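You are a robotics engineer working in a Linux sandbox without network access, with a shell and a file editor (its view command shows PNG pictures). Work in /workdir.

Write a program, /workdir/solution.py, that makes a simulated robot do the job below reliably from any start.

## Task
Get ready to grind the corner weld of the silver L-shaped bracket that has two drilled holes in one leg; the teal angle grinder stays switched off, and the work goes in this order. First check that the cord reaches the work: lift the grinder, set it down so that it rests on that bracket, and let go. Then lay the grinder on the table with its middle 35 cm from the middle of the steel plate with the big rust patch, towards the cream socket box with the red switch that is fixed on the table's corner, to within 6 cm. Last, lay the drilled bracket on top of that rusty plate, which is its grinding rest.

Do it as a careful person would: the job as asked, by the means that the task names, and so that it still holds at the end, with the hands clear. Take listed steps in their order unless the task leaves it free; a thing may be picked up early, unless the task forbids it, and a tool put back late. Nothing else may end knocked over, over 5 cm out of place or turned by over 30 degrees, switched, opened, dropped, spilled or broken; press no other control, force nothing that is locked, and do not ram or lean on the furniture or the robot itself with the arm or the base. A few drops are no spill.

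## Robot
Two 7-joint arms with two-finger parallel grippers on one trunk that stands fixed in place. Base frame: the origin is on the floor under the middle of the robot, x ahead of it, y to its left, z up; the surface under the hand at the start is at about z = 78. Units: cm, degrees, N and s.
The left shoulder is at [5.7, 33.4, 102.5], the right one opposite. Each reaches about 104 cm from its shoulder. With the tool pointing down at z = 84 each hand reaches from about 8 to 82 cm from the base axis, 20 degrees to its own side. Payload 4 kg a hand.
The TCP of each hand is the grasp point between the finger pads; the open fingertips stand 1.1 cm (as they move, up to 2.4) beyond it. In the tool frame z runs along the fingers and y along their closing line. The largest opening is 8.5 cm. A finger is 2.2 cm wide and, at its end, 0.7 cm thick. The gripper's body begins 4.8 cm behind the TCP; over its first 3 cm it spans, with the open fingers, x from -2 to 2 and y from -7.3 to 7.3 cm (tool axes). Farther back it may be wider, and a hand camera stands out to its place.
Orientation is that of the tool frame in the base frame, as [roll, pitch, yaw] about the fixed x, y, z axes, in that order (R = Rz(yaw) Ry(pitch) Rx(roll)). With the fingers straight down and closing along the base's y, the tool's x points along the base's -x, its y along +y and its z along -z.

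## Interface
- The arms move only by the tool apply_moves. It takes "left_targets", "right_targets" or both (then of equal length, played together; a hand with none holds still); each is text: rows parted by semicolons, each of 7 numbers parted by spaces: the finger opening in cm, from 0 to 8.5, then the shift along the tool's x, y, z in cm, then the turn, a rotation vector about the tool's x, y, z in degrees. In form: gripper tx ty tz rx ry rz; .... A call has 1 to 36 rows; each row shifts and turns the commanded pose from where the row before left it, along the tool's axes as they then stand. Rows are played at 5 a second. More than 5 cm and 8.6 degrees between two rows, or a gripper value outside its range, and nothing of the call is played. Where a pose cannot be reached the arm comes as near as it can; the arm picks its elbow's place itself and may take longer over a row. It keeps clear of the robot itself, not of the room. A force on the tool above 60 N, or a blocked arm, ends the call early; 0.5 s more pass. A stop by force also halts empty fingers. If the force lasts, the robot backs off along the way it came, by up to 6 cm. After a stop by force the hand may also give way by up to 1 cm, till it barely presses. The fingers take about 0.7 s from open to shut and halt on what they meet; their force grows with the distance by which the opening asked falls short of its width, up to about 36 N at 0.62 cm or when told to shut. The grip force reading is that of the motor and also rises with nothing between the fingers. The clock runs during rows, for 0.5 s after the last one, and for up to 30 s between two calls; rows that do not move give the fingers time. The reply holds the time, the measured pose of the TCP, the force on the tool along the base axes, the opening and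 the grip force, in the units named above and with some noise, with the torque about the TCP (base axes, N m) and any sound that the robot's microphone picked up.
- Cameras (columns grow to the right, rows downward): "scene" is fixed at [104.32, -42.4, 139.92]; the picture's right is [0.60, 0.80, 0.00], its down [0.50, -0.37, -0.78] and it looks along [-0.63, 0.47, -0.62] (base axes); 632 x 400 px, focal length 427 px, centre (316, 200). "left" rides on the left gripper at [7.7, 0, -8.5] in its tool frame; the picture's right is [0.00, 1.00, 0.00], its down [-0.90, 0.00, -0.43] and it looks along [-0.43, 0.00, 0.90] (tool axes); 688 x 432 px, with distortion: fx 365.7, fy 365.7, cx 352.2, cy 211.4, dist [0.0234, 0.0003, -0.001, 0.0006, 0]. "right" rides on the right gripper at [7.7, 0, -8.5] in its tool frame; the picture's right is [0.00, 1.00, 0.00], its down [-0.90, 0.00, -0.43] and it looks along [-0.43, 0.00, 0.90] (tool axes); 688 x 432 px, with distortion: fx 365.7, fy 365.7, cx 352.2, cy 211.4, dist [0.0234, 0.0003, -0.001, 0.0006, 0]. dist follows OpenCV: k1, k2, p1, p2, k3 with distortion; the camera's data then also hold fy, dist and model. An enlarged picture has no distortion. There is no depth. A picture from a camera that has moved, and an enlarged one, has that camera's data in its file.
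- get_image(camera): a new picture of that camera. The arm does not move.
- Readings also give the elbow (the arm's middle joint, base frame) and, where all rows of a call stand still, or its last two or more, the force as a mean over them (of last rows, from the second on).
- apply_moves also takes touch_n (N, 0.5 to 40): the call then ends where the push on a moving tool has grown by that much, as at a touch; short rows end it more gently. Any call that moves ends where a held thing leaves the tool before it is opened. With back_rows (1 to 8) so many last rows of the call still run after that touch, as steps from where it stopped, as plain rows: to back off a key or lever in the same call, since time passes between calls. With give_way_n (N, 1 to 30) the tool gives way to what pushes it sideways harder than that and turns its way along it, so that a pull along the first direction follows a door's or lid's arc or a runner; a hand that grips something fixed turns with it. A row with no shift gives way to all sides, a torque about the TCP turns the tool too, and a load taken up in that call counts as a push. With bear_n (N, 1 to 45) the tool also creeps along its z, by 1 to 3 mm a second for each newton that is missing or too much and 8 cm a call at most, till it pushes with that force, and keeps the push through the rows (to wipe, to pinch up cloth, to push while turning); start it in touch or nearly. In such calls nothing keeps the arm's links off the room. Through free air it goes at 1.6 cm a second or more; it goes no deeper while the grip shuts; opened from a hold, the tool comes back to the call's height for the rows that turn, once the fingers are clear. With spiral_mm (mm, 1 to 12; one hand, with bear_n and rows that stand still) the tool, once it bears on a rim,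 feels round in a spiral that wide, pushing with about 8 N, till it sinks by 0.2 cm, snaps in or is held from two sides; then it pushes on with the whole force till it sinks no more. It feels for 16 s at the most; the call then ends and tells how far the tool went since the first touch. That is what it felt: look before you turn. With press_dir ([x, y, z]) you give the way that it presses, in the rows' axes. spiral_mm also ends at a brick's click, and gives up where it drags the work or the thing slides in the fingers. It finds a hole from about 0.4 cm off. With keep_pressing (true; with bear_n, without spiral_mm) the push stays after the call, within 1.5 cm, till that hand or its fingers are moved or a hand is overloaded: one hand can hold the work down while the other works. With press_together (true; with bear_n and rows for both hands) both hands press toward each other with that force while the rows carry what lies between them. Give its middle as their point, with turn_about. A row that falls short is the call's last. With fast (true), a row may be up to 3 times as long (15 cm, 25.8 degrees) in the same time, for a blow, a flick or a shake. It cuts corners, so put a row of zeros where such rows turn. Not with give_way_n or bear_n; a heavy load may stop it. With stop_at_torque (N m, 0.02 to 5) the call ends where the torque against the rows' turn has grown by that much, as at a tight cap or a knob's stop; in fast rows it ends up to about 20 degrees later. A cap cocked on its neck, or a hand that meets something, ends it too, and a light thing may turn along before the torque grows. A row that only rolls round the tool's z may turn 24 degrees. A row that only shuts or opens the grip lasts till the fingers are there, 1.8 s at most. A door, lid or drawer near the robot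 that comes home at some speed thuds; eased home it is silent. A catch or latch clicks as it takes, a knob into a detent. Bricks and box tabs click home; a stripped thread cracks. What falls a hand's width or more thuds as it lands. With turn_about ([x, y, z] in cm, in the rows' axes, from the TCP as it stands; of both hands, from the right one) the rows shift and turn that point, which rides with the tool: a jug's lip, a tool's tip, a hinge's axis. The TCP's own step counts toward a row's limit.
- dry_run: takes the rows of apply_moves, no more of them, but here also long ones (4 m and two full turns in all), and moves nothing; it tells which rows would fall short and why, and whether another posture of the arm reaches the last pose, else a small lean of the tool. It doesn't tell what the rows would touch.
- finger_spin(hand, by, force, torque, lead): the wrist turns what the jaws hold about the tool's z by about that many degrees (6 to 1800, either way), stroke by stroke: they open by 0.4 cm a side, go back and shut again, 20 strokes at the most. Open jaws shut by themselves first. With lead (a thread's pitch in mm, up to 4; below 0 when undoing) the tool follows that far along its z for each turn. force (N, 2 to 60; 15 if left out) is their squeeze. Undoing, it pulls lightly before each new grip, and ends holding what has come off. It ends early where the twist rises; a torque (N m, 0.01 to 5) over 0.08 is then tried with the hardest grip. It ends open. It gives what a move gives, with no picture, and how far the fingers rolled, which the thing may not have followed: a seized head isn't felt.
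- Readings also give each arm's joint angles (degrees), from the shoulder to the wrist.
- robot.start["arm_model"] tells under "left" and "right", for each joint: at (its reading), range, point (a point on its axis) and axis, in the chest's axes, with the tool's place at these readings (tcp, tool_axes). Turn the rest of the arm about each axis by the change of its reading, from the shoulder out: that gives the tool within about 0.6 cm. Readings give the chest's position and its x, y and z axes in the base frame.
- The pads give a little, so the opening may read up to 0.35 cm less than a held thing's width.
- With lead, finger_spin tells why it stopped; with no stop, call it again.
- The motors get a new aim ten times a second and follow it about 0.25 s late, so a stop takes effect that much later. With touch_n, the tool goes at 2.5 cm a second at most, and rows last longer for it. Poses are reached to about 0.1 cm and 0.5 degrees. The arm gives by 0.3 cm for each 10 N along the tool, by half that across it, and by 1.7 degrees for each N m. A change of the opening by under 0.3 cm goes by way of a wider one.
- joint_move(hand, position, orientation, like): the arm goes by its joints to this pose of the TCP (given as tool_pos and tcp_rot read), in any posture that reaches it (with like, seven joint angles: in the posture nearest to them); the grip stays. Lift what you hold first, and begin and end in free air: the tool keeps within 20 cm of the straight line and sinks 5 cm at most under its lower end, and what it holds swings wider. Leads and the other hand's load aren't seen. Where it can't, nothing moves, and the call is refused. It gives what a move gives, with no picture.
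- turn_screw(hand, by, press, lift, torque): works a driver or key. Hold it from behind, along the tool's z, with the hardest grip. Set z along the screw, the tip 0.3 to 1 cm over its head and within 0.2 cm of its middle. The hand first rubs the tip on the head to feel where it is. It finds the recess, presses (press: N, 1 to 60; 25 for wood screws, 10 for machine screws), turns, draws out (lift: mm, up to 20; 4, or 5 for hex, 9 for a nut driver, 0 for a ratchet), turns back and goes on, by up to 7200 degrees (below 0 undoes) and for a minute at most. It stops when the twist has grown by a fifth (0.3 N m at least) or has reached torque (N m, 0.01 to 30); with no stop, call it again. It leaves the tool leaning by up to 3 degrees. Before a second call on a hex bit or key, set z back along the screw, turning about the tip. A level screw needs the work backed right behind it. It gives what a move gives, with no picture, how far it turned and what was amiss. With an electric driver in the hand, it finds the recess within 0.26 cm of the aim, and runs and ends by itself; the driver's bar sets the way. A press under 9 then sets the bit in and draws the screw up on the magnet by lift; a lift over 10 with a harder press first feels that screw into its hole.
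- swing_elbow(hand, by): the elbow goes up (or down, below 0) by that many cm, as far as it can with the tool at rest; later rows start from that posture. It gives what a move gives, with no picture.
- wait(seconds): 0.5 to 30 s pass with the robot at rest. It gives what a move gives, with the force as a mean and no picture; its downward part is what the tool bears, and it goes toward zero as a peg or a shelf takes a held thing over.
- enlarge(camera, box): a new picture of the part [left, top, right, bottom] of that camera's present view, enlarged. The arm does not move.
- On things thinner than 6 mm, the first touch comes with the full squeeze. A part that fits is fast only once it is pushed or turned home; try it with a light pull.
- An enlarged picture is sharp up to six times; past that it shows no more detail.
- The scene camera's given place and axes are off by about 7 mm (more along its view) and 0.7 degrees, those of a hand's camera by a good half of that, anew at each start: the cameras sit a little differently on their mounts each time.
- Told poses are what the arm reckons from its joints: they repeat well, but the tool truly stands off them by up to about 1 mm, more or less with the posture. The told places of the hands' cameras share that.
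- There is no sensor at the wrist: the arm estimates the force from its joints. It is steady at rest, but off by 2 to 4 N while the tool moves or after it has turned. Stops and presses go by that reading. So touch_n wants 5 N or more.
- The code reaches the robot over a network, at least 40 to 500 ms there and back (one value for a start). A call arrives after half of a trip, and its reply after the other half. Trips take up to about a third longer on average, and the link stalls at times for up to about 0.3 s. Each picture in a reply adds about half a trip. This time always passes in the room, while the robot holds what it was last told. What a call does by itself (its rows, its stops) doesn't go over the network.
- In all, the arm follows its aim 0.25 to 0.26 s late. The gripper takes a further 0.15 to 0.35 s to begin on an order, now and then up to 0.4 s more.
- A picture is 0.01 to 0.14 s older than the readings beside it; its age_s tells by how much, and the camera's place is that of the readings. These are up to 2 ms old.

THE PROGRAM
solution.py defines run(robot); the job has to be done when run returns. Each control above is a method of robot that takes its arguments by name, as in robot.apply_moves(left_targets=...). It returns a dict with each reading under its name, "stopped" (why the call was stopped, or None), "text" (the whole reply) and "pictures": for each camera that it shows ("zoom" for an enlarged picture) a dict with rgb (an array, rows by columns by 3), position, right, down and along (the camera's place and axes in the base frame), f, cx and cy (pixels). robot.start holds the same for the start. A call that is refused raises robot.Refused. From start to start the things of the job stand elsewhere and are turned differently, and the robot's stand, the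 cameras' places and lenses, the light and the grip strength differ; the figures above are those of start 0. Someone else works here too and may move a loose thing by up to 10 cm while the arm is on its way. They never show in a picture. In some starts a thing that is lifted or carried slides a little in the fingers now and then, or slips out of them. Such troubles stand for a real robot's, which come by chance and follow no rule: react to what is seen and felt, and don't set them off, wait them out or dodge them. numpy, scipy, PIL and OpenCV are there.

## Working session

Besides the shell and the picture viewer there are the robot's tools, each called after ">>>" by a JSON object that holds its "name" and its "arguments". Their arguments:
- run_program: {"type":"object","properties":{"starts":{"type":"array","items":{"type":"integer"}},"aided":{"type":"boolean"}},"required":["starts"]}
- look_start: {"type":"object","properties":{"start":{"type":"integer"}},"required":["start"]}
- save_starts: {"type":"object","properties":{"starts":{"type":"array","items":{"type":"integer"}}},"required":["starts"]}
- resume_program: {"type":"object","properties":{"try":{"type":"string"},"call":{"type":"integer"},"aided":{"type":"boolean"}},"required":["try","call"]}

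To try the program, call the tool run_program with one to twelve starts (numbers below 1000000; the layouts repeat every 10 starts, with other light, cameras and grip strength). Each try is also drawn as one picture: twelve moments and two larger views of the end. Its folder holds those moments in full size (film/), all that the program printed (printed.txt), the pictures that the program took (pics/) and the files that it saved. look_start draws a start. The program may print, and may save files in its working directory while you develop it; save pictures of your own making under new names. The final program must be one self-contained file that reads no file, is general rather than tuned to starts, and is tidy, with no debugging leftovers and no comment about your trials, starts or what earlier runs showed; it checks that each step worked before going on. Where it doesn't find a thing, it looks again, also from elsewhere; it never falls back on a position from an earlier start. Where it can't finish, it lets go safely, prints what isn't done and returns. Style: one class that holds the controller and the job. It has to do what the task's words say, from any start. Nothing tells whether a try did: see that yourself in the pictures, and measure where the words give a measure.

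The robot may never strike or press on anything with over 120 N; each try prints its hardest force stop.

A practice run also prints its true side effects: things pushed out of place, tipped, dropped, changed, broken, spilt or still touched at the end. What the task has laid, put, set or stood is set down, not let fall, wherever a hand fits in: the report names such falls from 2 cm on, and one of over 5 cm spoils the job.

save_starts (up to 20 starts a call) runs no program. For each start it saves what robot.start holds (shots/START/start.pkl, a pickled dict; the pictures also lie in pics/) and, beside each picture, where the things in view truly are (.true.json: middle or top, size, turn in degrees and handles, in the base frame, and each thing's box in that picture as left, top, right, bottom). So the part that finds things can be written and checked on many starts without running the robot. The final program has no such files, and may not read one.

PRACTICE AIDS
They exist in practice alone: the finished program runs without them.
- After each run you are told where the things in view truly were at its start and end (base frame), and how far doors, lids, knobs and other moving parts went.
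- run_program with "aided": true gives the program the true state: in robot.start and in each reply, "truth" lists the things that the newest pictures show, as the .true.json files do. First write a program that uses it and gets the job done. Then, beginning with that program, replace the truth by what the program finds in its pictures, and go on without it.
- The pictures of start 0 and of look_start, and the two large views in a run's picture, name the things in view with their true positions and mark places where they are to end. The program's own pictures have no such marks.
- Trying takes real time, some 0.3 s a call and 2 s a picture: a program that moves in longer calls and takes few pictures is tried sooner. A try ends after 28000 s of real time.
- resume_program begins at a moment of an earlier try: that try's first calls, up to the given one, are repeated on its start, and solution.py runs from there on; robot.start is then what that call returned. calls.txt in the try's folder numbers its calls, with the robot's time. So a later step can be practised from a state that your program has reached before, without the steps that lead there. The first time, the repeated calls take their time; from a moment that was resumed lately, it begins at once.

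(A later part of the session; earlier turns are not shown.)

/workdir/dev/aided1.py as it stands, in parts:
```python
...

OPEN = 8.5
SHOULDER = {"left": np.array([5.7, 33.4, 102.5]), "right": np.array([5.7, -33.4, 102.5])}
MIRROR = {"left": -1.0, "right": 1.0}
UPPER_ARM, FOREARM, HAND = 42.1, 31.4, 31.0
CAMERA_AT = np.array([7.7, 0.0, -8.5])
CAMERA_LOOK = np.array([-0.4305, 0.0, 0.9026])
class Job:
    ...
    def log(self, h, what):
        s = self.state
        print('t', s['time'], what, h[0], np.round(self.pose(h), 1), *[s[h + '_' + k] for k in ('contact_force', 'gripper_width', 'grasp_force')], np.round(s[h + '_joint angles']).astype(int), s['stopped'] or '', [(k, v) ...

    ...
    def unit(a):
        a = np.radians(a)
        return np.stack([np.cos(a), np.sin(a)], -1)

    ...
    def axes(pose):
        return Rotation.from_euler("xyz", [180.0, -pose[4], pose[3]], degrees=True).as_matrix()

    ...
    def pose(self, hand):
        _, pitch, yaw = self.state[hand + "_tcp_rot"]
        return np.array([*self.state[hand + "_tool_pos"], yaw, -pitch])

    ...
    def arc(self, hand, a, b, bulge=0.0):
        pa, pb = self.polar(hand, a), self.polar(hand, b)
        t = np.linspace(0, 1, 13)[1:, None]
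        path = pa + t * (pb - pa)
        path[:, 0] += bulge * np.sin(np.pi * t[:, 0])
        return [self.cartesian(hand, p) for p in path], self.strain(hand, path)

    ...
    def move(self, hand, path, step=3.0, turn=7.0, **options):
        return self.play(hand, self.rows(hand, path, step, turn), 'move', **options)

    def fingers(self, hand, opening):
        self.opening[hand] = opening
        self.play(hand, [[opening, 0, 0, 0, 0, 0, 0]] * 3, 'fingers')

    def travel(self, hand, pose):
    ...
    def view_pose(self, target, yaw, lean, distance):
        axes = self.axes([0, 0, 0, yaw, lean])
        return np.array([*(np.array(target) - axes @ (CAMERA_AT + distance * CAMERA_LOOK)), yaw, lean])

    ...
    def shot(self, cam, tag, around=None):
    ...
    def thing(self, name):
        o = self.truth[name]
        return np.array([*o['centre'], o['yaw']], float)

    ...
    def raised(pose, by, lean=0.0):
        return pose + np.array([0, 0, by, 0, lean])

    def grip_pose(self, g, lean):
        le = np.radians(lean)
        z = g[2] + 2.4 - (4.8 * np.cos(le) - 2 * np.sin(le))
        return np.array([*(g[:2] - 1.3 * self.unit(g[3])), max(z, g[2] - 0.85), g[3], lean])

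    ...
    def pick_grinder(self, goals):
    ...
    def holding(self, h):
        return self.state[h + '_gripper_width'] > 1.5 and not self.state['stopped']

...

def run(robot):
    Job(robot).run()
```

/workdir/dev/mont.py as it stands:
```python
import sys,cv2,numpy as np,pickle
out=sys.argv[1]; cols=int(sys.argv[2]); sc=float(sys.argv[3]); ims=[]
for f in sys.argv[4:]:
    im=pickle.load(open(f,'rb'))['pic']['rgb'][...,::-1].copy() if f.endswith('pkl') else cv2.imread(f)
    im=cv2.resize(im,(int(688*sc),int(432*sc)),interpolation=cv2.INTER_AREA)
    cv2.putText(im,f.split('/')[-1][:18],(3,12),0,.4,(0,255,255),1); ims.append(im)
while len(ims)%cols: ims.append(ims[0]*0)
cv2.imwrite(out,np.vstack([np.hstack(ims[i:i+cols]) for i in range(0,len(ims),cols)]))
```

>>> {"name": "run_program", "arguments": {"starts": [1,2,8], "aided": true}}

```text
start 1: the program ran to its end; ended at 279 s after 138 calls; force stops 0; side effects: none; picture: runs/009_start1/film.png
truly, at the start (base frame, cm): angle grinder middle [79.5, -20.0, 81.3], turned 177.0 degrees; drilled steel bracket middle [33.5, 15.0, 79.3], turned -83.0 degrees; work table top [60.0, 10.0, 78.0], turned -90.0 degrees; rusty base plate middle [57.1, 17.4, 78.4], turned -90.0 degrees; weld spatter middle [38.0, 40.9, 78.1], turned -130.0 degrees; fine grinding disc middle [50.0, -50.0, 78.9], turned -90.0 degrees; steel bracket middle [50.7, 44.1, 79.3], turned -83.0 degrees; weld spatter middle [36.1, 53.5, 78.1], turned -170.0 degrees
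truly, at the end (base frame, cm): angle grinder middle [72.5, -14.1, 81.3], turned 46.0 degrees; drilled steel bracket middle [60.3, 13.4, 80.0], turned 0.0 degrees; work table top [60.0, 10.0, 78.0], turned -90.0 degrees; rusty base plate middle [57.1, 17.4, 78.4], turned -90.0 degrees; coarse grinding disc middle [80.4, -5.9, 86.3], turned 46.0 degrees; grinder switch middle [76.4, -14.8, 81.0], slid to -0.0 (shut 0.0, open 1.0); wire brush middle [96.0, 10.0, 80.0], turned -90.0 degrees
truly, parts that move: grinder switch slides from 0 (shut) to 10 (open) mm: -0 at the start, -0 to -0 on the way, -0 at the end; socket switch turns from -10 (shut) to 10 (open) degrees: 10 at the start, 10 to 10 on the way, 10 at the end; spindle lock button slides from 0 (shut) to 4 (open) mm: -0 at the start, -0 to -0 on the way, -0 at the end
ot []
t 209.6 move r [ 72.  -14.9  80.8  45.1  32.9] [2.0, 2.3, -7.3] 6.12 23.6 [ -3  52 -17  85 -21  19  59]  []
t 212.1 move r [ 72.  -14.9  80.8  45.6  33.3] [1.0, 1.2, -1.0] 6.12 24.2 [ -4  52 -18  85 -21  19  60]  []
      TRUE angle grinder [72.5, -14.1, 81.3] 46.0 2
t 217.3 fingers r [ 71.6 -15.2  80.6  44.8  32.9] [1.4, 0.0, 2.5] 8.5 0.1 [ -4  52 -18  86 -21  20  59]  []
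t 219.5 move r [ 71.9 -14.9  94.8  45.   27.8] [0.5, 0.4, 0.3] 8.5 0.1 [  4  41  -8  72 -15  45  45]  []
t 221.6 travel r [ 72.4 -14.2 104.3  45.9  25.3] [1.2, 0.2, 0.2] 8.5 0.0 [  9  39  -1  56 -16  65  41]  []
t 231.5 travel r [  49.4  -11.4  112.3 -105.   -19.8] [2.3, -0.9, 1.7] 8.5 0.0 [   1   16  -20   78  -11   76 -124]  []
bracket plan 0.42389713852424504 [37.03591635 23.94761396 80.75        7.          0.        ] [51.85 17.9  81.55 90.    0.  ]
t 236.2 travel l [57.1 14.3 99.4 90.2 24.8] [0.6, 0.1, 2.7] 8.5 0.1 [  38   44   16   56   11   92 -117]  []
t 240.6 travel l [ 30.4  14.6 104.4   7.1  25. ] [-1.4, -2.4, 0.5] 8.5 0.2 [ 54  -8  -5 120  26  60 -77]  []
t 243.7 move l [37.1 24.  89.8  6.8  0.2] [1.5, -1.2, 1.7] 8.5 0.0 [ 27  14  13 122  -4  44 -18]  []
t 248.9 move l [37.1 24.  80.8  7.1 -0.1] [-3.4, -1.7, 2.5] 6.05 0.1 [ 23  26   9 128 -10  26 -13]  []
t 251.6 fingers l [37.1 24.  80.8  6.9 -0. ] [-3.1, -2.3, 1.8] 2.52 23.7 [ 23  26   9 128  -9  26 -13]  []
      TRUE drilled steel bracket [33.5, 15.0, 83.4] -83.0 1
t 254.4 move l [37.  24.  84.9  7.2 -0.2] [-1.0, -0.7, -4.9] 2.48 23.4 [ 25  20  11 126  -7  35 -16]  []
      TRUE drilled steel bracket [60.3, 13.4, 83.4] 0.0 0
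t 261.0 move l [51.9 18.  85.  89.7 -0.4] [-2.7, 1.7, -8.0] 2.48 23.4 [ 39  39  34  97 -26  52 -85]  []
      TRUE drilled steel bracket [60.3, 13.4, 83.4] 0.0 1
      TRUE drilled steel bracket [60.3, 13.4, 80.1] 0.0 1
t 268.8 move l [51.8 17.9 81.7 90.1  0.2] [-1.0, -2.1, -4.4] 2.48 24.1 [ 39  42  32  98 -28  48 -84] stopped in row 21 (left hand): the force on the tool changed by as much as was asked; the commanded pose now lies on the row's line, as far along as the tool got []
t 270.8 fingers l [51.9 17.9 81.7 90.1  0.1] [-1.6, -2.0, 1.4] 6.09 0.0 [ 38  42  32  98 -28  49 -84]  []
t 272.5 move l [51.9 17.8 91.7 90.2 -0. ] [0.8, -1.5, 0.2] 6.09 0.0 [ 41  33  36  92 -22  62 -89]  []
t 274.3 fingers l [51.9 17.8 91.6 90.2 -0. ] [1.1, -1.0, -0.8] 8.5 0.1 [ 41  34  36  91 -22  62 -89]  []
t 277.3 travel l [ 59.3  10.5 105.   69.8  25. ] [0.4, -1.6, 1.9] 8.5 0.1 [ 44  43  22  49  10  94 -96]  []

start 2: the program crashed; ended at 348 s after 165 calls; force stops 0; side effects: rusty plate was pushed out of place; picture: runs/009_start2/film.png
truly, at the start (base frame, cm): angle grinder middle [64.1, -23.1, 81.3], turned 141.0 degrees; drilled steel bracket middle [43.5, 10.0, 79.3], turned -83.0 degrees; work table top [70.0, 5.0, 78.0], turned -90.0 degrees; rusty base plate middle [75.3, 7.2, 78.4], turned -90.0 degrees; coarse grinding disc middle [55.3, -15.9, 86.3], turned 141.0 degrees; weld spatter middle [48.0, 35.9, 78.1], turned -130.0 degrees; grinder switch middle [64.5, -19.2, 81.0], slid to -0.0 (shut 0.0, open 1.0); steel bracket middle [60.7, 39.1, 79.3], turned -83.0 degrees; weld spatter middle [46.1, 48.5, 78.1], turned -170.0 degrees; fine grinding disc middle [60.0, -55.0, 78.9], turned -90.0 degrees
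truly, at the end (base frame, cm): angle grinder middle [81.0, -10.8, 81.3], turned 39.0 degrees; drilled steel bracket middle [43.5, 10.0, 79.3], turned -83.0 degrees; work table top [70.0, 5.0, 78.0], turned -90.0 degrees; rusty base plate middle [91.9, -17.8, 78.4], turned -147.0 degrees; coarse grinding disc middle [89.8, -3.6, 86.3], turned 39.0 degrees; grinder switch middle [84.8, -12.0, 81.0], slid to -0.0 (shut 0.0, open 1.0); wire brush middle [106.0, 5.0, 80.0], turned -90.0 degrees; steel bracket middle [60.7, 39.1, 79.3], turned -83.0 degrees; small bolt middle [93.5, -45.0, 78.4], turned -90.0 degrees
truly, parts that move: grinder switch slides from 0 (shut) to 10 (open) mm: -0 at the start, -0 to -0 on the way, -0 at the end; spindle lock button slides from 0 (shut) to 4 (open) mm: -0 at the start, -0 to -0 on the way, -0 at the end
.4] 39.0 3
t 317.7 move r [ 80.6 -11.4  81.4  37.7  38.2] [2.3, 1.2, -6.5] 6.12 36.4 [-10  66 -43  68  36  24  10] stopped in row 8 (right hand): the arm was blocked; the commanded pose is now the measured one []
      TRUE angle grinder [81.7, -10.7, 81.3] 39.0 2
t 320.4 fingers r [ 80.6 -11.5  81.4  38.   38. ] [-0.8, 0.4, 0.0] 8.52 0.1 [-10  66 -43  68  36  25  10]  []
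t 322.4 move r [ 81.2 -11.9  98.3  38.4  28.4] [0.3, 1.6, -1.3] 8.52 0.0 [ -2  58 -45  40  30  63  15]  []
lean 38 0.0 2.940769445028579
t 326.3 travel r [ 81.1  -9.8 102.4  18.9  24.8] [-1.1, 0.4, -2.6] 8.52 0.1 [ 21  55  18  29 -18  73   7]  []
t 329.4 move r [ 80.8 -11.6  90.2  39.1  38. ] [-1.3, -0.1, 0.4] 8.52 0.0 [  7  51  -5  66 -27  32  50]  []
t 334.4 move r [ 80.7 -11.5  82.1  38.8  38.2] [1.3, 1.7, -0.3] 8.52 0.1 [  4  58  -9  69 -31  23  57]  []
t 336.7 move r [ 80.7 -11.4  81.2  39.5  38. ] [0.1, -0.3, 0.4] 8.52 0.1 [  4  59 -10  69 -30  22  58]  []
t 338.7 fingers r [ 80.6 -11.4  81.4  39.5  38. ] [-3.4, -0.8, 2.6] 6.12 36.3 [  4  59 -10  69 -30  22  58]  []
      TRUE angle grinder [81.0, -10.8, 81.3] 39.0 3
t 342.1 move r [ 80.  -11.5  81.4  38.4  38. ] [0.0, -1.1, -6.9] 6.12 36.1 [  3  58 -11  71 -30  22  57] stopped in row 8 (right hand): the arm was blocked; the commanded pose is now the measured one []
      TRUE angle grinder [81.0, -10.8, 81.3] 39.0 2
t 345.4 fingers r [ 79.9 -11.5  81.3  39.   38.3] [-0.8, -1.7, -0.6] 8.52 0.1 [  3  58 -11  71 -30  21  58]  []
t 347.6 move r [ 80.8 -11.9  98.2  38.1  27.7] [-0.4, 0.5, -1.1] 8.52 0.0 [ 12  53   4  41 -20  63  34]  []
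AttributeError: 'NoneType' object has no attribute 'radians'

The above exception was the direct cause of the following exception:

Traceback (most recent call last):
  File "solution.py", line 338, in run
    Job(robot).run()
    ~~~~~~~~~~~~~~^^
  File "solution.py", line 331, in run
    self.put_grinder(self.on_table, 'rusty base plate')
    ~~~~~~~~~~~~~~~~^^^^^^^^^^^^^^^^^^^^^^^^^^^^^^^^^^^
  File "solution.py", line 239, in put_grinder
    p = self.grip_pose(q, lean); top = self.raised(p, 81.3 + 4.6 - q[2], 4)
  File "solution.py", line 173, in grip_pose
    le = np.radians(lean)
TypeError: loop of ufunc does not support argument 0 of type NoneType which has no callable radians method

start 8: the program ran to its end; ended at 203 s after 103 calls; force stops 0; side effects: none; picture: runs/009_start8/film.png
truly, at the start (base frame, cm): angle grinder middle [28.7, -29.3, 81.3], turned 84.0 degrees; drilled steel bracket middle [33.5, 15.0, 79.3], turned -83.0 degrees; work table top [60.0, 10.0, 78.0], turned -90.0 degrees; rusty base plate middle [57.5, 8.8, 78.4], turned -90.0 degrees; coarse grinding disc middle [30.0, -17.9, 86.3], turned 84.0 degrees; grinder switch middle [32.3, -27.5, 81.0], slid to -0.0 (shut 0.0, open 1.0); steel bracket middle [50.7, 44.1, 79.3], turned -83.0 degrees; fine grinding disc middle [50.0, -50.0, 78.9], turned -90.0 degrees; fibre sanding disc middle [73.2, -48.2, 78.2], turned -60.0 degrees
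truly, at the end (base frame, cm): angle grinder middle [73.1, -22.6, 81.3], turned 45.0 degrees; drilled steel bracket middle [54.3, 13.1, 80.0], turned 180.0 degrees; work table top [60.0, 10.0, 78.0], turned -90.0 degrees; rusty base plate middle [57.5, 8.8, 78.4], turned -90.0 degrees; coarse grinding disc middle [81.2, -14.5, 86.3], turned 45.0 degrees; grinder switch middle [77.0, -23.3, 81.0], slid to -0.0 (shut 0.0, open 1.0); steel bracket middle [50.7, 44.1, 79.3], turned -83.0 degrees; fine grinding disc middle [50.0, -50.0, 78.9], turned -90.0 degrees
truly, parts that move: grinder switch slides from 0 (shut) to 10 (open) mm: -0 at the start, -0 to -0 on the way, -0 at the end; socket switch turns from -10 (shut) to 10 (open) degrees: 10 at the start, 10 to 10 on the way, 10 at the end; spindle lock button slides from 0 (shut) to 4 (open) mm: -0 at the start, -0 to -0 on the way, -0 at the end
1.7, -6.6] 6.12 42.0 [  3  50   9  86 -62  35  97]  []
      TRUE angle grinder [73.1, -22.5, 81.3] 45.0 2
t 131.1 fingers r [ 72.2 -23.5  81.   45.3  33.5] [1.0, -1.8, -2.0] 8.51 0.0 [  2  50   9  86 -62  35  97]  []
t 133.2 move r [ 72.5 -23.2  95.4  45.2  28.4] [0.0, -0.3, -1.7] 8.51 0.0 [ 11  41  22  74 -44  55  70]  []
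t 135.5 travel r [ 73.  -22.6 104.3  45.1  25. ] [0.3, -0.3, -1.3] 8.51 0.1 [  1  39   0  56 -19  68  49]  []
t 145.0 travel r [  49.8  -20.   112.3 -104.6  -20.2] [1.5, -0.5, 0.6] 8.51 0.0 [ -12   15  -22   80  -13   78 -111]  []
bracket plan 0.45018984608698104 [37.03591635 23.94761396 80.75        7.          0.        ] [ 62.75   8.3   81.55 270.     0.  ]
t 155.4 travel l [ 57.5  11.9  99.5 -89.6  25. ] [-0.5, 2.9, 3.1] 8.51 0.1 [ -2  34 -18  77 -16  66  83]  []
t 164.8 travel l [ 30.4  14.6 104.3   6.7  24.8] [-1.1, 6.0, 4.7] 8.51 0.0 [ 53  -8  -6 120  25  60 -76]  []
t 167.6 move l [37.1 24.  89.8  7.4  0.2] [-2.6, 4.9, 5.9] 8.51 0.1 [ 26  14  13 122  -4  44 -18]  []
t 172.7 move l [37.1 24.  80.8  6.8  0.1] [-0.5, 0.3, -1.8] 6.04 0.0 [ 23  26   9 128  -9  26 -13]  []
t 175.2 fingers l [37.1 24.  80.8  6.8  0.4] [1.7, 0.3, -0.9] 2.49 44.9 [ 23  26   9 128  -9  26 -14]  []
      TRUE drilled steel bracket [33.4, 15.1, 83.5] -83.0 1
t 177.8 move l [37.  24.  85.   6.8 -0.3] [1.1, -0.7, -7.8] 2.49 44.6 [ 27  21  13 126  -8  35 -15]  []
      TRUE drilled steel bracket [54.4, 12.9, 83.4] -179.0 0
t 186.5 move l [ 62.9   8.4  85.  -89.4   0.3] [0.4, -0.7, -7.4] 2.49 44.9 [ 18  53 -12  62  10  67  60]  []
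      TRUE drilled steel bracket [54.4, 12.9, 83.5] -179.0 1
      TRUE drilled steel bracket [54.4, 13.0, 83.5] -180.0 0
      TRUE drilled steel bracket [54.3, 13.1, 80.2] 180.0 0
t 193.7 move l [ 62.7   8.4  81.6 -90.3   0.3] [1.3, 0.2, -3.5] 2.49 44.3 [ 18  55 -12  63  11  63  60] stopped in row 21 (left hand): the force on the tool changed by as much as was asked; the commanded pose now lies on the row's line, as far along as the tool got []
      TRUE drilled steel bracket [54.3, 13.1, 80.0] 180.0 1
t 195.7 fingers l [ 62.6   8.5  81.7 -90.4   0.3] [1.0, 0.4, 0.5] 6.04 0.0 [ 18  55 -12  64  11  63  60]  []
t 197.3 move l [ 62.7   8.4  91.7 -90.4  -0. ] [0.5, -1.5, -1.1] 6.04 0.1 [ 18  49 -13  56  10  75  61]  []
t 199.3 fingers l [ 62.7   8.4  91.7 -90.4  -0.1] [0.3, -1.5, -1.3] 8.51 0.0 [ 18  49 -13  56  10  76  61]  []
t 201.7 travel l [ 54.3  16.2 105.1 -90.   25. ] [0.1, -1.0, 0.5] 8.51 0.1 [ -8  27 -20  78 -17  73  85]  []
```

```bash
cd /workdir; grep -n -m1 zoom runs/009_start2/printed.txt | cut -c1-600; grep -v zoom runs/009_start2/printed.txt | sed -n 9,82p | cut -c1-190
```

```text
9:zoom ['stopped', 'text', '2.68 times; it has an f, cx and cy of its own', 'truth', 'pictures'] {'position': array([115.61,  -8.  , 156.04]), 'right': array([0.0038, 1.    , 0.    ]), 'down': array([ 0.7579, -0.0029, -0.6524]), 'along': array([-0.6524,  0.0025, -0.7579]), 'f': 1081.2, 'cx': 134.8, 'cy': 249.7, 'age_s': 0.045, 'rgb': (400, 632, 3)} 383.83820048130747 182.24558138412425 99.5032722313491
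lean 26 1.0098014931982273 0.0
t 39.0 travel r [ 62.9 -22.2 100.5 -39.1  20. ] [2.6, 0.0, -0.5] 8.52 0.0 [ 26  31  12  76  12  63 -61]  []
t 41.1 move r [ 65.2 -23.8  91.1 -38.6   0.2] [2.3, 0.7, -1.1] 8.52 0.2 [ 10  45   4  64  -3  71 -45]  []
t 46.6 move r [ 65.1 -23.9  80.9 -39.   -0.1] [0.6, -0.7, 0.7] 8.52 0.0 [ 10  52   4  70  -4  58 -45]  []
t 49.6 fingers r [ 65.1 -24.   81.  -39.4  -0.2] [2.5, 0.4, 0.4] 6.05 36.7 [ 10  52   4  70  -4  58 -45]  []
drag to [ 58.1 -23.1  81.3 141. ]
      TRUE angle grinder [58.1, -23.2, 81.3] 141.0 2
t 51.9 move r [ 59.2 -24.   81.  -39.   -0. ] [6.4, -0.9, 0.4] 6.05 36.6 [ 12  45   4  85  -4  50 -46]  []
t 53.9 fingers r [ 59.  -23.9  81.  -39.   -0. ] [1.1, -0.8, 0.5] 8.47 0.1 [ 12  45   4  85  -3  51 -46]  []
t 55.9 move r [ 59.1 -24.   97.  -39.   -0. ] [1.3, 0.3, -1.3] 8.47 0.0 [ 12  34   5  73  -3  73 -46]  []
lean 26 0.019110112052153738 0.0
t 65.6 travel r [ 55.9 -21.5 102.6 140.6  17. ] [-0.3, -2.1, 0.5] 8.47 0.0 [ -4  40 -21  57   0  95 127]  []
t 68.5 move r [ 59.1 -24.1  89.4 141.5  26.2] [-0.4, -2.5, 1.0] 8.47 0.0 [ -8  56 -21  54  -1  90 134]  []
t 73.3 move r [ 59.2 -24.1  81.4 140.9  25.9] [-0.4, 0.7, 1.1] 8.47 0.0 [ -8  61 -21  59   0  81 136]  []
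t 75.5 move r [ 59.1 -24.2  80.4 140.9  25.8] [0.6, 0.7, 0.7] 8.47 0.0 [ -8  62 -21  60   1  80 136]  []
t 77.5 fingers r [ 59.2 -24.1  80.5 140.8  25.8] [2.9, 1.5, 0.0] 6.12 36.3 [ -8  61 -21  60   0  80 136]  []
      TRUE angle grinder [58.1, -23.3, 85.5] 141.0 5
t 80.5 move r [ 59.1 -24.1  84.8 141.2  29.5] [-1.6, 0.2, -18.6] 6.07 34.7 [ -9  61 -22  54  -1  89 136]  []
goal [ 48.5  13.3  83.8 137. ] 0.3815717451043491
      TRUE angle grinder [48.4, 13.2, 86.1] 137.0 6
t 90.3 move r [ 49.4  12.3  85.4 137.1  30.7] [-0.1, 1.1, -18.6] 6.07 34.4 [ 24  61 -21  53 -12  75 105]  []
      TRUE angle grinder [48.6, 13.3, 84.0] 137.0 3
t 97.0 move r [ 49.5  12.4  83.3 137.1  28.3] [-2.1, -1.0, -12.0] 6.07 34.8 [ 25  61 -20  56 -12  70 106] stopped in row 17 (right hand): the force on the tool changed by as much as was aske
t 99.3 move r [ 49.6  12.3  83.3 136.8  27.8] [-2.6, -2.5, -8.6] 6.07 34.2 [ 26  61 -19  56 -11  70 105]  []
t 101.9 move r [ 49.6  12.3  83.3 137.   27.8] [-3.8, -2.6, -4.1] 6.07 34.5 [ 26  61 -19  55 -11  71 105]  []
      TRUE angle grinder [48.7, 13.0, 83.9] 137.0 4
t 106.7 fingers r [ 49.6  12.2  83.1 136.9  28.1] [-0.4, -1.7, -0.4] 8.52 0.1 [ 25  61 -19  55 -11  71 105]  []
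t 108.9 move r [ 49.4  12.3  97.5 136.7  23.6] [1.3, -1.5, -1.0] 8.52 0.1 [ 29  52 -19  44  -9  88  96]  []
t 110.7 travel r [ 47.9  12.3 106.9 116.8  24.7] [-0.4, -1.5, -1.0] 8.52 0.0 [ 34  40  -2  49 -23  87  82]  []
t 115.3 travel l [ 63.3  28.1 111.7 120.2 -14.8] [0.2, 2.3, 2.8] 8.52 0.0 [   3   32   11   53  -19   90 -115]  []
lean 34 0.2872617832299677 0.4107793169194025
t 116.6 travel r [ 47.9  12.2 105.  116.9  24.8] [-0.1, -1.0, 0.1] 8.52 0.0 [ 32  40  -7  53 -20  83  81]  []
t 119.5 move r [ 49.7  12.2  92.4 137.   34.5] [-1.2, -1.1, 1.1] 8.52 0.1 [ 25  57 -15  48 -21  84 106]  []
t 124.5 move r [ 49.7  12.1  84.4 137.3  34. ] [0.8, -0.1, -0.2] 8.52 0.0 [ 25  62 -16  52 -20  76 111]  []
t 126.8 move r [ 49.6  12.1  83.4 136.7  34. ] [0.3, 0.1, -0.1] 8.52 0.0 [ 25  62 -14  54 -21  75 112]  []
      TRUE angle grinder [48.7, 13.0, 83.9] 137.0 3
t 128.9 fingers r [ 49.7  12.1  83.7 137.   33.7] [0.1, -1.2, 2.5] 6.12 37.2 [ 25  62 -14  54 -21  74 112]  []
      TRUE angle grinder [48.4, 12.9, 87.1] 137.0 7
t 131.8 move r [ 49.4  12.   86.8 135.8  37.9] [-0.4, -0.3, -19.6] 6.12 36.6 [ 24  63 -16  50 -23  81 110]  []
      TRUE angle grinder [48.5, 13.0, 87.3] 137.0 7
goal [ 90.9 -24.1  81.3  15. ] 0.9085454530260173
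      TRUE angle grinder [85.7, -11.0, 81.4] 39.0 4
      TRUE rusty base plate [91.9, -17.8, 78.4] -147.0 0
t 141.1 move r [ 84.6 -11.8  81.2  35.8  34.5] [0.4, 1.3, -8.3] 6.07 36.5 [ 10  65   8  51 -42  42  55] stopped in row 36 (right hand): the arm was blocked; the commanded pose is now the mea
      TRUE angle grinder [85.7, -11.0, 81.4] 39.0 3
      TRUE angle grinder [85.6, -11.0, 81.3] 39.0 2
t 146.1 fingers r [ 84.5 -11.8  81.3  36.1  34.5] [1.0, 0.7, -1.1] 8.52 0.1 [ 10  65   8  51 -41  42  55]  []
t 148.2 move r [ 84.4 -11.7  96.1  36.   29.7] [0.8, 1.2, -1.8] 8.52 0.1 [ 16  58  18  36 -31  62  35]  []
t 158.0 travel r [  76.2  -18.6   99.  -140.9  -23.1] [-0.2, -0.1, -0.7] 8.52 0.1 [  12   46   13   53  -25   65 -137]  []
lean 38 0.0 2.940769445028579
t 159.6 travel r [  77.4  -17.7   97.7 -140.9  -23. ] [-1.0, -0.3, -0.6] 8.52 0.1 [  12   48   13   50  -25   65 -138]  []
t 166.6 move r [ 84.6 -11.8  90.1  39.1  37.9] [1.2, -0.2, 0.2] 8.52 0.2 [ -4  60 -32  54  12  37  26]  []
t 171.6 move r [ 84.5 -11.9  82.1  38.5  38.2] [-1.0, 2.3, 0.1] 8.52 0.0 [ -4  66 -31  58  13  28  28]  []
t 173.9 move r [ 84.6 -11.8  81.2  39.3  37.9] [0.4, 0.2, -0.2] 8.52 0.0 [ -4  67 -31  57  13  28  28]  []
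t 176.4 fingers r [ 84.5 -11.7  81.4  39.2  37.8] [-1.5, 1.7, 0.4] 6.12 36.4 [ -4  66 -31  57  13  28  28]  []
      TRUE angle grinder [84.9, -11.0, 81.3] 39.0 3
t 179.8 move r [ 83.8 -11.7  81.4  38.4  37.9] [-1.5, -1.7, -5.5] 6.12 36.5 [ -5  66 -32  58  12  28  29] stopped in row 8 (right hand): the arm was blocked; the commanded pose is now the me
      TRUE angle grinder [84.8, -11.1, 81.3] 39.0 2
t 182.7 fingers r [ 83.7 -11.8  81.4  38.4  37.8] [1.1, -0.6, -0.1] 8.52 0.0 [ -5  66 -32  58  12  28  29]  []
t 184.8 move r [ 84.5 -12.1  98.2  38.8  28.6] [1.0, -0.4, -0.4] 8.52 0.0 [  5  62 -24  24   9  70  26]  []
lean 38 0.0 2.940769445028579
t 194.1 travel r [  76.6  -17.8   97.7 -140.9  -23. ] [0.9, -1.1, 0.0] 8.52 0.1 [  11   46    9   53  -21   62 -140]  []
t 201.4 move r [ 83.8 -11.9  90.1  39.   38. ] [1.7, -1.0, -1.0] 8.52 0.0 [ -6  60 -36  56  18  36  23]  []
t 206.2 move r [ 83.8 -11.9  82.1  39.   38. ] [0.5, 1.3, 0.1] 8.52 0.0 [ -6  66 -34  59  18  28  24]  []
t 208.5 move r [ 83.7 -11.9  81.1  39.   38. ] [0.1, -1.2, 1.7] 8.52 0.1 [ -6  67 -34  60  19  26  24]  []
t 210.5 fingers r [ 83.6 -11.8  81.4  39.1  38. ] [-3.0, -0.6, 2.9] 6.07 36.4 [ -5  66 -34  60  19  26  24]  []
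      TRUE angle grinder [84.2, -11.0, 81.3] 39.0 3
t 213.9 move r [ 83.  -11.8  81.4  37.8  38.1] [-2.6, -0.6, -5.1] 6.07 36.5 [ -6  66 -34  61  18  26  24] stopped in row 8 (right hand): the arm was blocked; the commanded pose is now the me
      TRUE angle grinder [84.1, -11.0, 81.3] 39.0 2
t 216.7 fingers r [ 83.  -11.8  81.4  38.   37.9] [-0.7, -0.9, 0.3] 8.52 0.1 [ -6  66 -34  61  18  26  24]  []
t 218.9 move r [ 83.7 -12.1  98.2  38.5  28.2] [-0.2, -0.3, 0.4] 8.52 0.1 [  4  61 -28  28  13  68  24]  []
lean 38 0.0 2.940769445028579
t 228.2 travel r [  75.9  -17.6   97.7 -140.9  -22.9] [-2.0, -1.0, 0.5] 8.52 0.1 [  10   46    7   55  -20   61 -140]  []
t 235.2 move r [ 83.1 -11.9  90.2  38.8  38.2] [-0.9, -1.3, 0.2] 8.52 0.1 [ -6  59 -36  59  18  34  22]  []
```

```bash
cd /workdir; python3 - <<'EOF'
s=open('dev/aided1.py').read()
s=s.replace("OPEN = 8.5\n","OPEN = 8.5\nimport builtins\ndef print(*a):\n    with open('log.txt','a') as f: builtins.print(*a, file=f)\n",1)
open('dev/aided1.py','w').write(s)
s=s[:s.index('def run(robot)')]+'''
def run(robot):
    j = Job(robot); h='right'
    j.shot = lambda *a: None
    j.move('left', [np.array([40, 40, 110, 180, 0.])])
    g = j.thing('angle grinder')
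    lean = j.pick_grinder([g])
    for yaw, xs in ((10, range(66, 92, 2)), (90, range(56, 76, 2))):
        j.move(h, j.arc(h, j.pose(h), np.array([xs[0], -27, 86, yaw, lean+4]))[0], 1.5, 4)
        for x in xs:
            ok = j.move(h, [np.array([x, -27, 84.5, yaw, lean+4])], 0.7)
            ok = ok and j.move(h, [np.array([x, -27, 86.5, yaw, lean+4])], 0.5)
            if not ok or j.pose(h)[2] < 84: break
        p = j.pose(h); p[0] = 68
        j.move(h, [p, j.raised(p, 86 - p[2])], 0.7)
    j.move(h, j.arc(h, j.pose(h), np.array([68, -27, 86, 10, lean+4]))[0], 1.5, 4)
    p = j.grip_pose(np.array([69.3, -27, 81.3, 10]), lean)
    j.move(h, [p], 0.4); j.move(h, [p], 0.4)
    p[0] = 90
    j.move(h, [p], 1.0)
    j.fingers(h, OPEN)
    j.move(h, [j.raised(j.pose(h), 9)], 1.0)
'''
open('solution.py','w').write(s)
EOF
```

```text
(no output)
```

>>> {"name": "run_program", "arguments": {"starts": [4], "aided": true}}

```text
start 4: the program ran to its end; ended at 93 s after 41 calls; force stops 2, the hardest at 73 N; side effects: none; picture: runs/010_start4/film.png
truly, at the start (base frame, cm): angle grinder middle [65.0, -21.5, 81.3], turned 70.0 degrees; drilled steel bracket middle [43.5, 10.0, 79.3], turned -83.0 degrees; work table top [70.0, 5.0, 78.0], turned -90.0 degrees; rusty base plate middle [64.6, 12.7, 78.4], turned -90.0 degrees; weld spatter middle [47.9, 35.9, 78.1], turned -130.0 degrees; fine grinding disc middle [60.0, -55.0, 78.9], turned -90.0 degrees; steel bracket middle [60.7, 39.1, 79.3], turned -83.0 degrees; coarse grinding disc middle [68.9, -10.8, 86.3], turned 70.0 degrees; weld spatter middle [46.1, 48.5, 78.1], turned -170.0 degrees
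truly, at the end (base frame, cm): angle grinder middle [82.2, -36.5, 81.3], turned -18.0 degrees; drilled steel bracket middle [43.5, 10.0, 79.3], turned -83.0 degrees; work table top [70.0, 5.0, 78.0], turned -90.0 degrees; rusty base plate middle [64.6, 12.7, 78.4], turned -90.0 degrees; coarse grinding disc middle [93.0, -40.1, 86.3], turned -18.0 degrees; weld spatter middle [47.9, 35.9, 78.1], turned -130.0 degrees; weld spatter middle [46.1, 48.5, 78.1], turned -170.0 degrees; wire brush middle [106.0, 5.0, 80.0], turned -90.0 degrees; steel bracket middle [60.7, 39.1, 79.3], turned -83.0 degrees; fine grinding disc middle [60.0, -55.0, 78.9], turned -90.0 degrees; steel bracket middle [61.9, 63.9, 79.3], turned -70.0 degrees
truly, parts that move: grinder switch slides from 0 (shut) to 10 (open) mm: -0 at the start, -0 to -0 on the way, -0 at the end
```

```bash
cd /workdir; tail -n +8 runs/010_start4/log.txt | cut -c1-150
```

```text
      TRUE angle grinder [64.8, -21.5, 83.7] 70.0 13
t 26.1 move r [ 64.5 -22.7  84.9  70.   33.6] [1.2, 0.0, -16.5] 6.12 19.3 [-20  48 -24  87 -23  41  92]  [('heard', 'click')]
      TRUE angle grinder [65.4, -27.3, 81.3] 15.0 2
t 32.5 move r [ 66.3 -26.8  87.   10.2  35.3] [-0.3, 0.9, 9.8] 0.0 5.6 [  2  34  -3 108 -46   3  52]  [('heard', 'click, click')]
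t 33.9 move r [ 66.3 -26.8  87.   10.4  35.8] [-5.5, 5.0, 41.7] 0.0 9.6 [  1  35  -4 109 -46   2  52]  []
t 34.9 move r [ 66.4 -26.8  87.   10.   34.4] [-1.4, 7.8, 45.1] 0.0 9.8 [  5  34   1 107 -46   6  50]  []
t 36.0 move r [ 66.6 -26.8  87.    9.8  34.5] [2.7, 0.8, -0.4] 0.0 10.8 [  4  34   1 107 -45   6  50] stopped in row 3 (right hand): the force on the 
t 37.1 move r [ 67.1 -26.9  87.1  10.1  34.3] [3.1, 0.6, -0.6] 0.0 15.9 [  5  35   2 106 -44   7  49] stopped in row 3 (right hand): the held thing le
t 42.6 move r [ 56.1 -27.   86.   89.8  34.3] [2.8, 0.9, 1.7] 0.0 16.2 [-31  47 -30  90 -16  53 108]  []
t 43.8 move r [ 55.9 -26.8  84.5  89.9  34. ] [1.4, 1.1, 3.6] 0.0 15.7 [-30  48 -30  91 -15  51 109]  []
t 45.5 move r [ 56.  -27.1  86.5  90.2  33.8] [1.0, 0.6, 0.5] 0.0 16.2 [-31  46 -30  90 -15  53 108]  []
t 46.9 move r [ 57.8 -26.6  84.8  90.4  34.2] [-4.1, 3.4, 8.7] 0.0 16.2 [-29  50 -29  86 -15  54 108]  []
      TRUE angle grinder [65.6, -27.6, 81.3] 18.0 2
t 48.3 move r [ 58.2 -27.4  86.2  89.7  34.1] [1.8, 1.6, -1.5] 0.0 16.0 [-29  49 -29  85 -15  56 107]  []
t 49.7 move r [ 59.9 -26.5  84.8  90.4  34.1] [-0.7, 4.9, 7.4] 0.0 9.9 [-27  52 -29  82 -14  56 106]  []
      TRUE angle grinder [65.6, -27.9, 81.3] 20.0 2
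t 51.2 move r [ 60.  -27.5  86.2  90.1  33.8] [1.7, 0.1, -0.4] 0.0 16.3 [-28  50 -29  81 -14  58 106]  []
t 52.6 move r [ 61.6 -26.5  85.2  90.   34.4] [-9.1, 2.8, 11.9] 0.0 16.2 [-26  54 -28  77 -14  59 105]  []
      TRUE angle grinder [65.9, -28.2, 81.3] 22.0 2
t 53.8 move r [ 62.4 -27.4  85.8  89.8  33.6] [-0.7, 3.3, 0.2] 0.0 16.2 [-26  53 -28  76 -13  60 104]  []
      TRUE angle grinder [66.5, -28.4, 81.3] 21.0 2
t 55.2 move r [ 63.8 -26.7  85.4  90.   34.6] [-9.4, 2.8, 16.9] 0.0 16.8 [-25  55 -28  72 -13  62 104]  []
      TRUE angle grinder [66.7, -28.7, 81.3] 22.0 2
t 56.4 move r [ 64.1 -27.1  85.6  89.6  33.8] [-0.6, 4.5, -0.5] 0.0 16.5 [-24  55 -28  71 -13  62 103]  []
      TRUE angle grinder [67.8, -29.2, 81.3] 18.0 2
t 57.9 move r [ 66.  -26.9  85.3  90.5  34.2] [-6.6, 1.4, 13.6] 0.0 16.0 [-23  58 -27  66 -12  64 103]  []
t 59.1 move r [ 66.1 -27.2  85.6  89.7  33.4] [1.4, 3.1, -0.7] 0.0 16.0 [-23  57 -27  66 -12  65 102]  []
      TRUE angle grinder [68.3, -29.5, 81.3] 15.0 2
t 60.5 move r [ 68.  -26.7  85.3  90.2  34.3] [-3.5, 4.1, 11.4] 0.0 16.6 [-22  60 -27  60 -12  67 102]  []
      TRUE angle grinder [68.4, -29.7, 81.3] 15.0 2
t 61.7 move r [ 68.2 -27.3  85.8  89.9  34. ] [0.5, 3.8, 1.0] 0.0 15.7 [-22  60 -27  60 -12  68 101]  []
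      TRUE angle grinder [68.9, -29.9, 81.3] 12.0 2
t 63.1 move r [ 69.9 -26.6  85.1  90.3  34.2] [-1.0, 5.6, 10.1] 0.0 16.3 [-20  62 -26  54 -12  70 101]  []
      TRUE angle grinder [68.8, -30.4, 81.3] 12.0 2
t 64.3 move r [ 70.1 -27.5  85.9  89.6  33.4] [3.3, 0.6, 0.2] 0.0 16.3 [-20  62 -26  53 -11  72 100]  []
      TRUE angle grinder [69.6, -30.4, 81.3] 12.0 2
t 65.7 move r [ 71.9 -26.9  85.2  90.1  33.9] [-5.3, -0.8, 11.5] 0.0 16.2 [-19  64 -26  49 -11  73 100]  []
t 66.9 move r [ 72.2 -27.1  85.8  89.8  34.3] [0.6, -0.8, 1.5] 0.0 16.3 [-18  66 -26  44 -11  78  99]  []
      TRUE angle grinder [71.0, -30.0, 81.5] 10.0 0
t 68.3 move r [ 74.  -26.8  85.7  90.2  34. ] [-8.8, -0.8, 16.6] 0.0 16.2 [-17  68 -25  40 -11  78  98]  []
t 69.3 move r [ 73.9 -26.9  85.8  90.2  33.8] [-5.3, 1.2, 8.5] 0.0 16.0 [-16  68 -25  38 -10  80  98]  []
      TRUE angle grinder [70.9, -30.1, 81.3] 11.0 2
t 72.0 move r [ 68.1 -27.1  85.6  89.8  33.9] [2.3, -1.4, -2.6] 0.0 16.2 [-21  60 -25  59 -13  70 102]  []
t 77.4 move r [ 68.  -27.   86.    9.8  33.9] [0.9, 2.4, 0.2] 0.0 16.4 [  4  37   1 104 -38   6  42]  []
      TRUE angle grinder [71.0, -30.6, 81.3] 14.0 2
t 80.8 move r [ 68.  -26.8  82.4  10.8  30.6] [-9.2, 8.5, 26.6] 0.0 15.7 [  9  41   6 102 -37   8  40]  []
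      TRUE angle grinder [71.6, -31.3, 81.3] 19.0 2
t 82.4 move r [ 68.4 -27.2  81.7  10.2  30.2] [-0.3, 2.2, -0.7] 0.0 16.1 [  8  42   6 101 -37   8  40] stopped in row 5 (right hand): the force on the
      TRUE angle grinder [82.7, -33.7, 81.3] -13.0 2
t 87.4 move r [ 89.8 -27.2  80.9   9.6  30.4] [-5.1, 1.1, 2.6] 0.0 16.3 [  9  68  20  43 -31  42  21]  []
      TRUE angle grinder [82.2, -36.4, 81.3] -18.0 2
t 90.1 fingers r [ 89.8 -27.   80.5   9.7  30.2] [-0.2, 5.4, -3.3] 8.43 0.1 [  9  68  20  43 -31  42  21]  []
t 92.9 move r [ 90.  -27.3  89.6   9.7  30.3] [0.0, -0.4, -1.0] 8.5 0.1 [  8  64  21  36 -28  53  18]  []
```

```bash
cd /workdir
python3 - <<'EOF'
s=open('dev/aided1.py').read()
s=s[:s.index('def run(robot)')]+'''
def run(robot):
    j = Job(robot); h='right'
    def T():
        j.shot('scene','t'); print('      ', j.truth['angle grinder']['centre'], 'disc', j.truth['coarse grinding disc']['centre'], j.truth['coarse grinding disc']['yaw'], j.truth['grinder switch']['axis'], 'torque', j.state['right_ft_torque'])
    j.move('left', [np.array([40, 40, 110, 180, 0.])])
    g = j.thing('angle grinder')
    j.travel(h, j.view_pose(g[:3]+[0,0,1], g[3]+180, -40, 34)); j.shot(h,'tail')
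    lean = 37
    p = np.array([*(g[:2] + 7.3*j.unit(g[3])), 81.6, g[3], lean])
    back = np.array([*(-j.axes(p)[:,2]), 0, 0])
    j.travel(h, p + 20*back); j.shot(h,'a')
    j.move(h, [p + 8*back]); j.shot(h,'b')
    j.move(h, [p - 0.3*back], 0.4, touch_n=8); j.shot(h,'c'); T()
    j.fingers(h, 0); j.shot(h,'d'); T(); j.shot('scene','z',g[:3])
    j.move(h, [j.raised(p, 4.5)], 0.6); j.shot(h,'e'); T()
    for yaw, xs in ((25, range(72, 90, 2)), (90, range(60, 76, 2))):
        j.move(h, j.arc(h, j.pose(h), np.array([xs[0], -27, 86, yaw, lean-4]))[0], 1.5, 4); T()
        for x in xs:
            if not j.holding(h): return
            ok = j.move(h, [np.array([x, -27, 85, yaw, lean-4]), np.array([x, -27, 87, yaw, lean-4])], 0.5)
            if not ok or j.pose(h)[2] < 85.5: break
        T()
        p = j.pose(h); p[0] = 64
        j.move(h, [p, j.raised(p, 86 - p[2])], 0.7)
'''
open('solution.py','w').write(s)
EOF
```

```text
(no output)
```

>>> {"name": "run_program", "arguments": {"starts": [4], "aided": true}}

```text
start 4: the program ran to its end; ended at 85 s after 39 calls; force stops 0; side effects: grinder is still touched; picture: runs/011_start4/film.png
truly, at the start (base frame, cm): angle grinder middle [65.0, -21.5, 81.3], turned 70.0 degrees; drilled steel bracket middle [43.5, 10.0, 79.3], turned -83.0 degrees; work table top [70.0, 5.0, 78.0], turned -90.0 degrees; rusty base plate middle [64.6, 12.7, 78.4], turned -90.0 degrees; weld spatter middle [47.9, 35.9, 78.1], turned -130.0 degrees; fine grinding disc middle [60.0, -55.0, 78.9], turned -90.0 degrees; steel bracket middle [60.7, 39.1, 79.3], turned -83.0 degrees; coarse grinding disc middle [68.9, -10.8, 86.3], turned 70.0 degrees; weld spatter middle [46.1, 48.5, 78.1], turned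 -170.0 degrees
truly, at the end (base frame, cm): angle grinder middle [63.5, -33.3, 81.7], turned 87.0 degrees; drilled steel bracket middle [43.5, 10.0, 79.3], turned -83.0 degrees; work table top [70.0, 5.0, 78.0], turned -90.0 degrees; rusty base plate middle [64.6, 12.7, 78.4], turned -90.0 degrees; coarse grinding disc middle [64.0, -22.1, 87.3], turned 87.0 degrees; grinder switch middle [67.0, -31.2, 81.6], slid to -0.0 (shut 0.0, open 1.0); fine grinding disc middle [59.2, -55.1, 78.9], turned -135.0 degrees; weld spatter middle [47.9, 35.9, 78.1], turned -130.0 degrees; weld spatter middle [46.1, 48.5, 78.1], turned -170.0 degrees; steel bracket middle [60.7, 39.1, 79.3], turned -83.0 degrees; steel bracket middle [61.9, 63.9, 79.3], turned -70.0 degrees
truly, parts that move: grinder switch slides from 0 (shut) to 10 (open) mm: -0 at the start, -0 to -0 on the way, -0 at the end
```

```bash
cd /workdir; tail -n +3 runs/011_start4/log.txt | cut -c1-150;  python3 dev/mont.py pics/a.png 3 0.7 $(ls runs/011_start4/s*pkl | grep -E '_r_[tbce]|zZ|s13')
```

```text
t 15.8 travel r [ 63.4 -26.   97.6  69.9  37.1] [4.1, -3.6, -5.8] 8.5 0.1 [-27  38 -26  82 -25  56  90]  []
t 17.6 move r [ 65.8 -19.1  88.   70.   37.1] [2.8, -3.0, -5.8] 8.5 0.0 [-18  47 -25  84 -26  42  91]  []
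t 22.6 move r [ 67.5 -14.5  81.4  70.   37.1] [1.0, 0.5, 1.3] 8.5 0.2 [-13  55 -25  83 -26  34  91]  []
       [65.0, -21.5, 81.3] disc [68.9, -10.8, 86.3] 70.0 [0.34, 0.94, 0.04] torque [-0.25, -0.14, 0.22]
t 24.6 fingers r [ 67.6 -14.6  81.5  69.9  37.1] [2.2, -1.1, 3.1] 7.59 19.6 [-13  55 -25  83 -27  34  91]  []
       [64.9, -21.5, 81.3] disc [68.8, -10.8, 86.3] 70.0 [0.34, 0.94, 0.04] torque [-0.2, 0.35, 0.25]
zoom ['stopped', 'text', '1.92 times; it has an f, cx and cy of its own', 'truth', 'pictures'] {'position': array([112.15, -40.62, 154.54]), 'right': 
      TRUE angle grinder [64.9, -20.8, 82.0] 70.0 7
t 28.0 move r [ 67.3 -14.4  85.8  70.   37.1] [0.6, 0.7, -16.8] 7.63 18.8 [-12  51 -24  82 -26  39  88]  []
       [64.9, -20.8, 82.0] disc [68.7, -10.6, 87.9] 70.0 [0.34, 0.93, 0.13] torque [0.4, -0.03, -0.18]
      TRUE angle grinder [65.8, -29.9, 82.3] 25.0 7
t 31.8 move r [ 72.  -27.1  86.   25.6  32.8] [1.1, 2.6, -16.7] 7.63 19.3 [ -5  42  -6  92 -31  18  54]  []
       [65.8, -29.8, 82.4] disc [75.7, -25.1, 88.2] 25.0 [0.9, 0.42, 0.12] torque [-0.24, -0.26, -0.02]
      TRUE angle grinder [65.9, -29.6, 83.1] 25.0 8
t 34.5 move r [ 72.  -27.   87.   24.5  32.6] [2.2, 1.7, -18.6] 7.63 18.8 [ -5  41  -6  91 -31  21  52]  []
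      TRUE angle grinder [68.0, -29.6, 83.5] 25.0 9
t 38.6 move r [ 74.1 -27.   87.5  24.8  33.4] [0.4, 2.1, -20.2] 7.63 18.6 [ -4  43  -3  87 -32  23  53]  []
      TRUE angle grinder [69.6, -29.7, 82.0] 25.0 7
t 41.9 move r [ 75.7 -27.   85.9  25.1  32.1] [1.0, 0.2, -18.0] 7.63 19.2 [ -2  46  -1  82 -32  26  52]  []
      TRUE angle grinder [71.7, -29.7, 82.0] 25.0 7
t 44.7 move r [ 77.8 -27.   85.9  24.8  31.8] [2.1, -0.1, -15.4] 7.63 18.3 [ -1  48   1  77 -31  29  50]  []
      TRUE angle grinder [73.4, -29.8, 81.7] 25.0 5
t 47.9 move r [ 79.6 -27.1  85.5  24.7  31.4] [2.8, 1.0, -14.2] 7.59 19.2 [  0  51   3  72 -31  32  49] stopped in row 10 (right hand): the arm was bl
       [73.4, -29.8, 81.7] disc [83.5, -25.1, 87.2] 25.0 [0.9, 0.42, 0.09] torque [0.0, 0.07, 0.19]
      TRUE angle grinder [57.9, -29.7, 81.9] 24.0 7
t 53.5 move r [ 64.  -27.   85.8  24.5  32.1] [0.5, -0.6, -15.9] 7.59 19.0 [-11  36 -14 108 -35  10  60]  []
      TRUE angle grinder [59.9, -33.5, 82.1] 89.0 8
t 59.1 move r [ 60.1 -27.1  86.2  89.2  32.9] [1.4, 3.4, -15.0] 7.59 18.8 [-27  50 -28  81 -14  57 104]  []
       [59.9, -33.5, 82.1] disc [60.1, -22.7, 88.2] 89.0 [0.02, 0.99, 0.14] torque [0.07, 0.45, -0.35]
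      TRUE angle grinder [59.9, -33.3, 82.6] 90.0 10
t 61.4 move r [ 60.  -27.   86.9  89.8  33.8] [0.8, 1.2, -16.2] 7.63 19.5 [-28  50 -29  81 -14  59 104]  []
      TRUE angle grinder [61.9, -33.1, 82.7] 89.0 10
t 64.2 move r [ 62.  -26.9  87.1  89.9  33. ] [2.7, 0.9, -16.7] 7.66 19.7 [-26  51 -28  76 -13  61 103]  []
      TRUE angle grinder [63.8, -33.1, 82.6] 89.0 10
t 67.1 move r [ 64.  -27.   87.   89.8  33. ] [1.1, 0.8, -17.3] 7.63 19.0 [-24  54 -28  71 -12  63 102]  []
      TRUE angle grinder [65.8, -33.0, 82.6] 89.0 10
t 69.9 move r [ 65.9 -26.9  87.   89.9  32.9] [-2.1, 1.5, -15.7] 7.63 19.8 [-23  56 -27  66 -12  66 101]  []
      TRUE angle grinder [67.9, -33.0, 82.5] 89.0 10
t 72.7 move r [ 68.  -27.   87.1  90.1  33. ] [0.4, 1.4, -16.5] 7.63 19.3 [-21  58 -27  59 -11  69 100]  []
      TRUE angle grinder [69.8, -33.0, 82.4] 89.0 9
t 75.5 move r [ 70.  -26.9  86.9  90.   32.9] [-0.5, -0.5, -16.4] 7.63 19.6 [-19  61 -26  53 -10  73  99]  []
      TRUE angle grinder [71.6, -33.2, 81.9] 89.0 7
t 78.3 move r [ 71.8 -26.9  86.2  89.8  32.6] [-1.5, 1.0, -14.0] 7.63 19.6 [-17  65 -26  45 -10  77  98]  []
      TRUE angle grinder [73.2, -33.2, 81.4] 88.0 4
t 81.4 move r [ 73.6 -26.9  85.3  88.9  33.6] [-1.6, 3.8, -8.0] 7.63 19.4 [-16  69 -25  38 -10  80  97] stopped in row 10 (right hand): the arm was bl
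      TRUE angle grinder [73.2, -33.2, 81.4] 87.0 3
       [73.2, -33.2, 81.4] disc [73.7, -21.9, 86.5] 87.0 [0.04, 1.0, 0.06] torque [-0.71, -0.04, -0.42]
      TRUE angle grinder [63.5, -33.3, 81.7] 87.0 6
t 85.4 move r [ 63.8 -27.   85.9  89.1  33.4] [1.0, -0.4, -13.0] 7.63 19.5 [-25  54 -29  72 -12  62 102]  []
```

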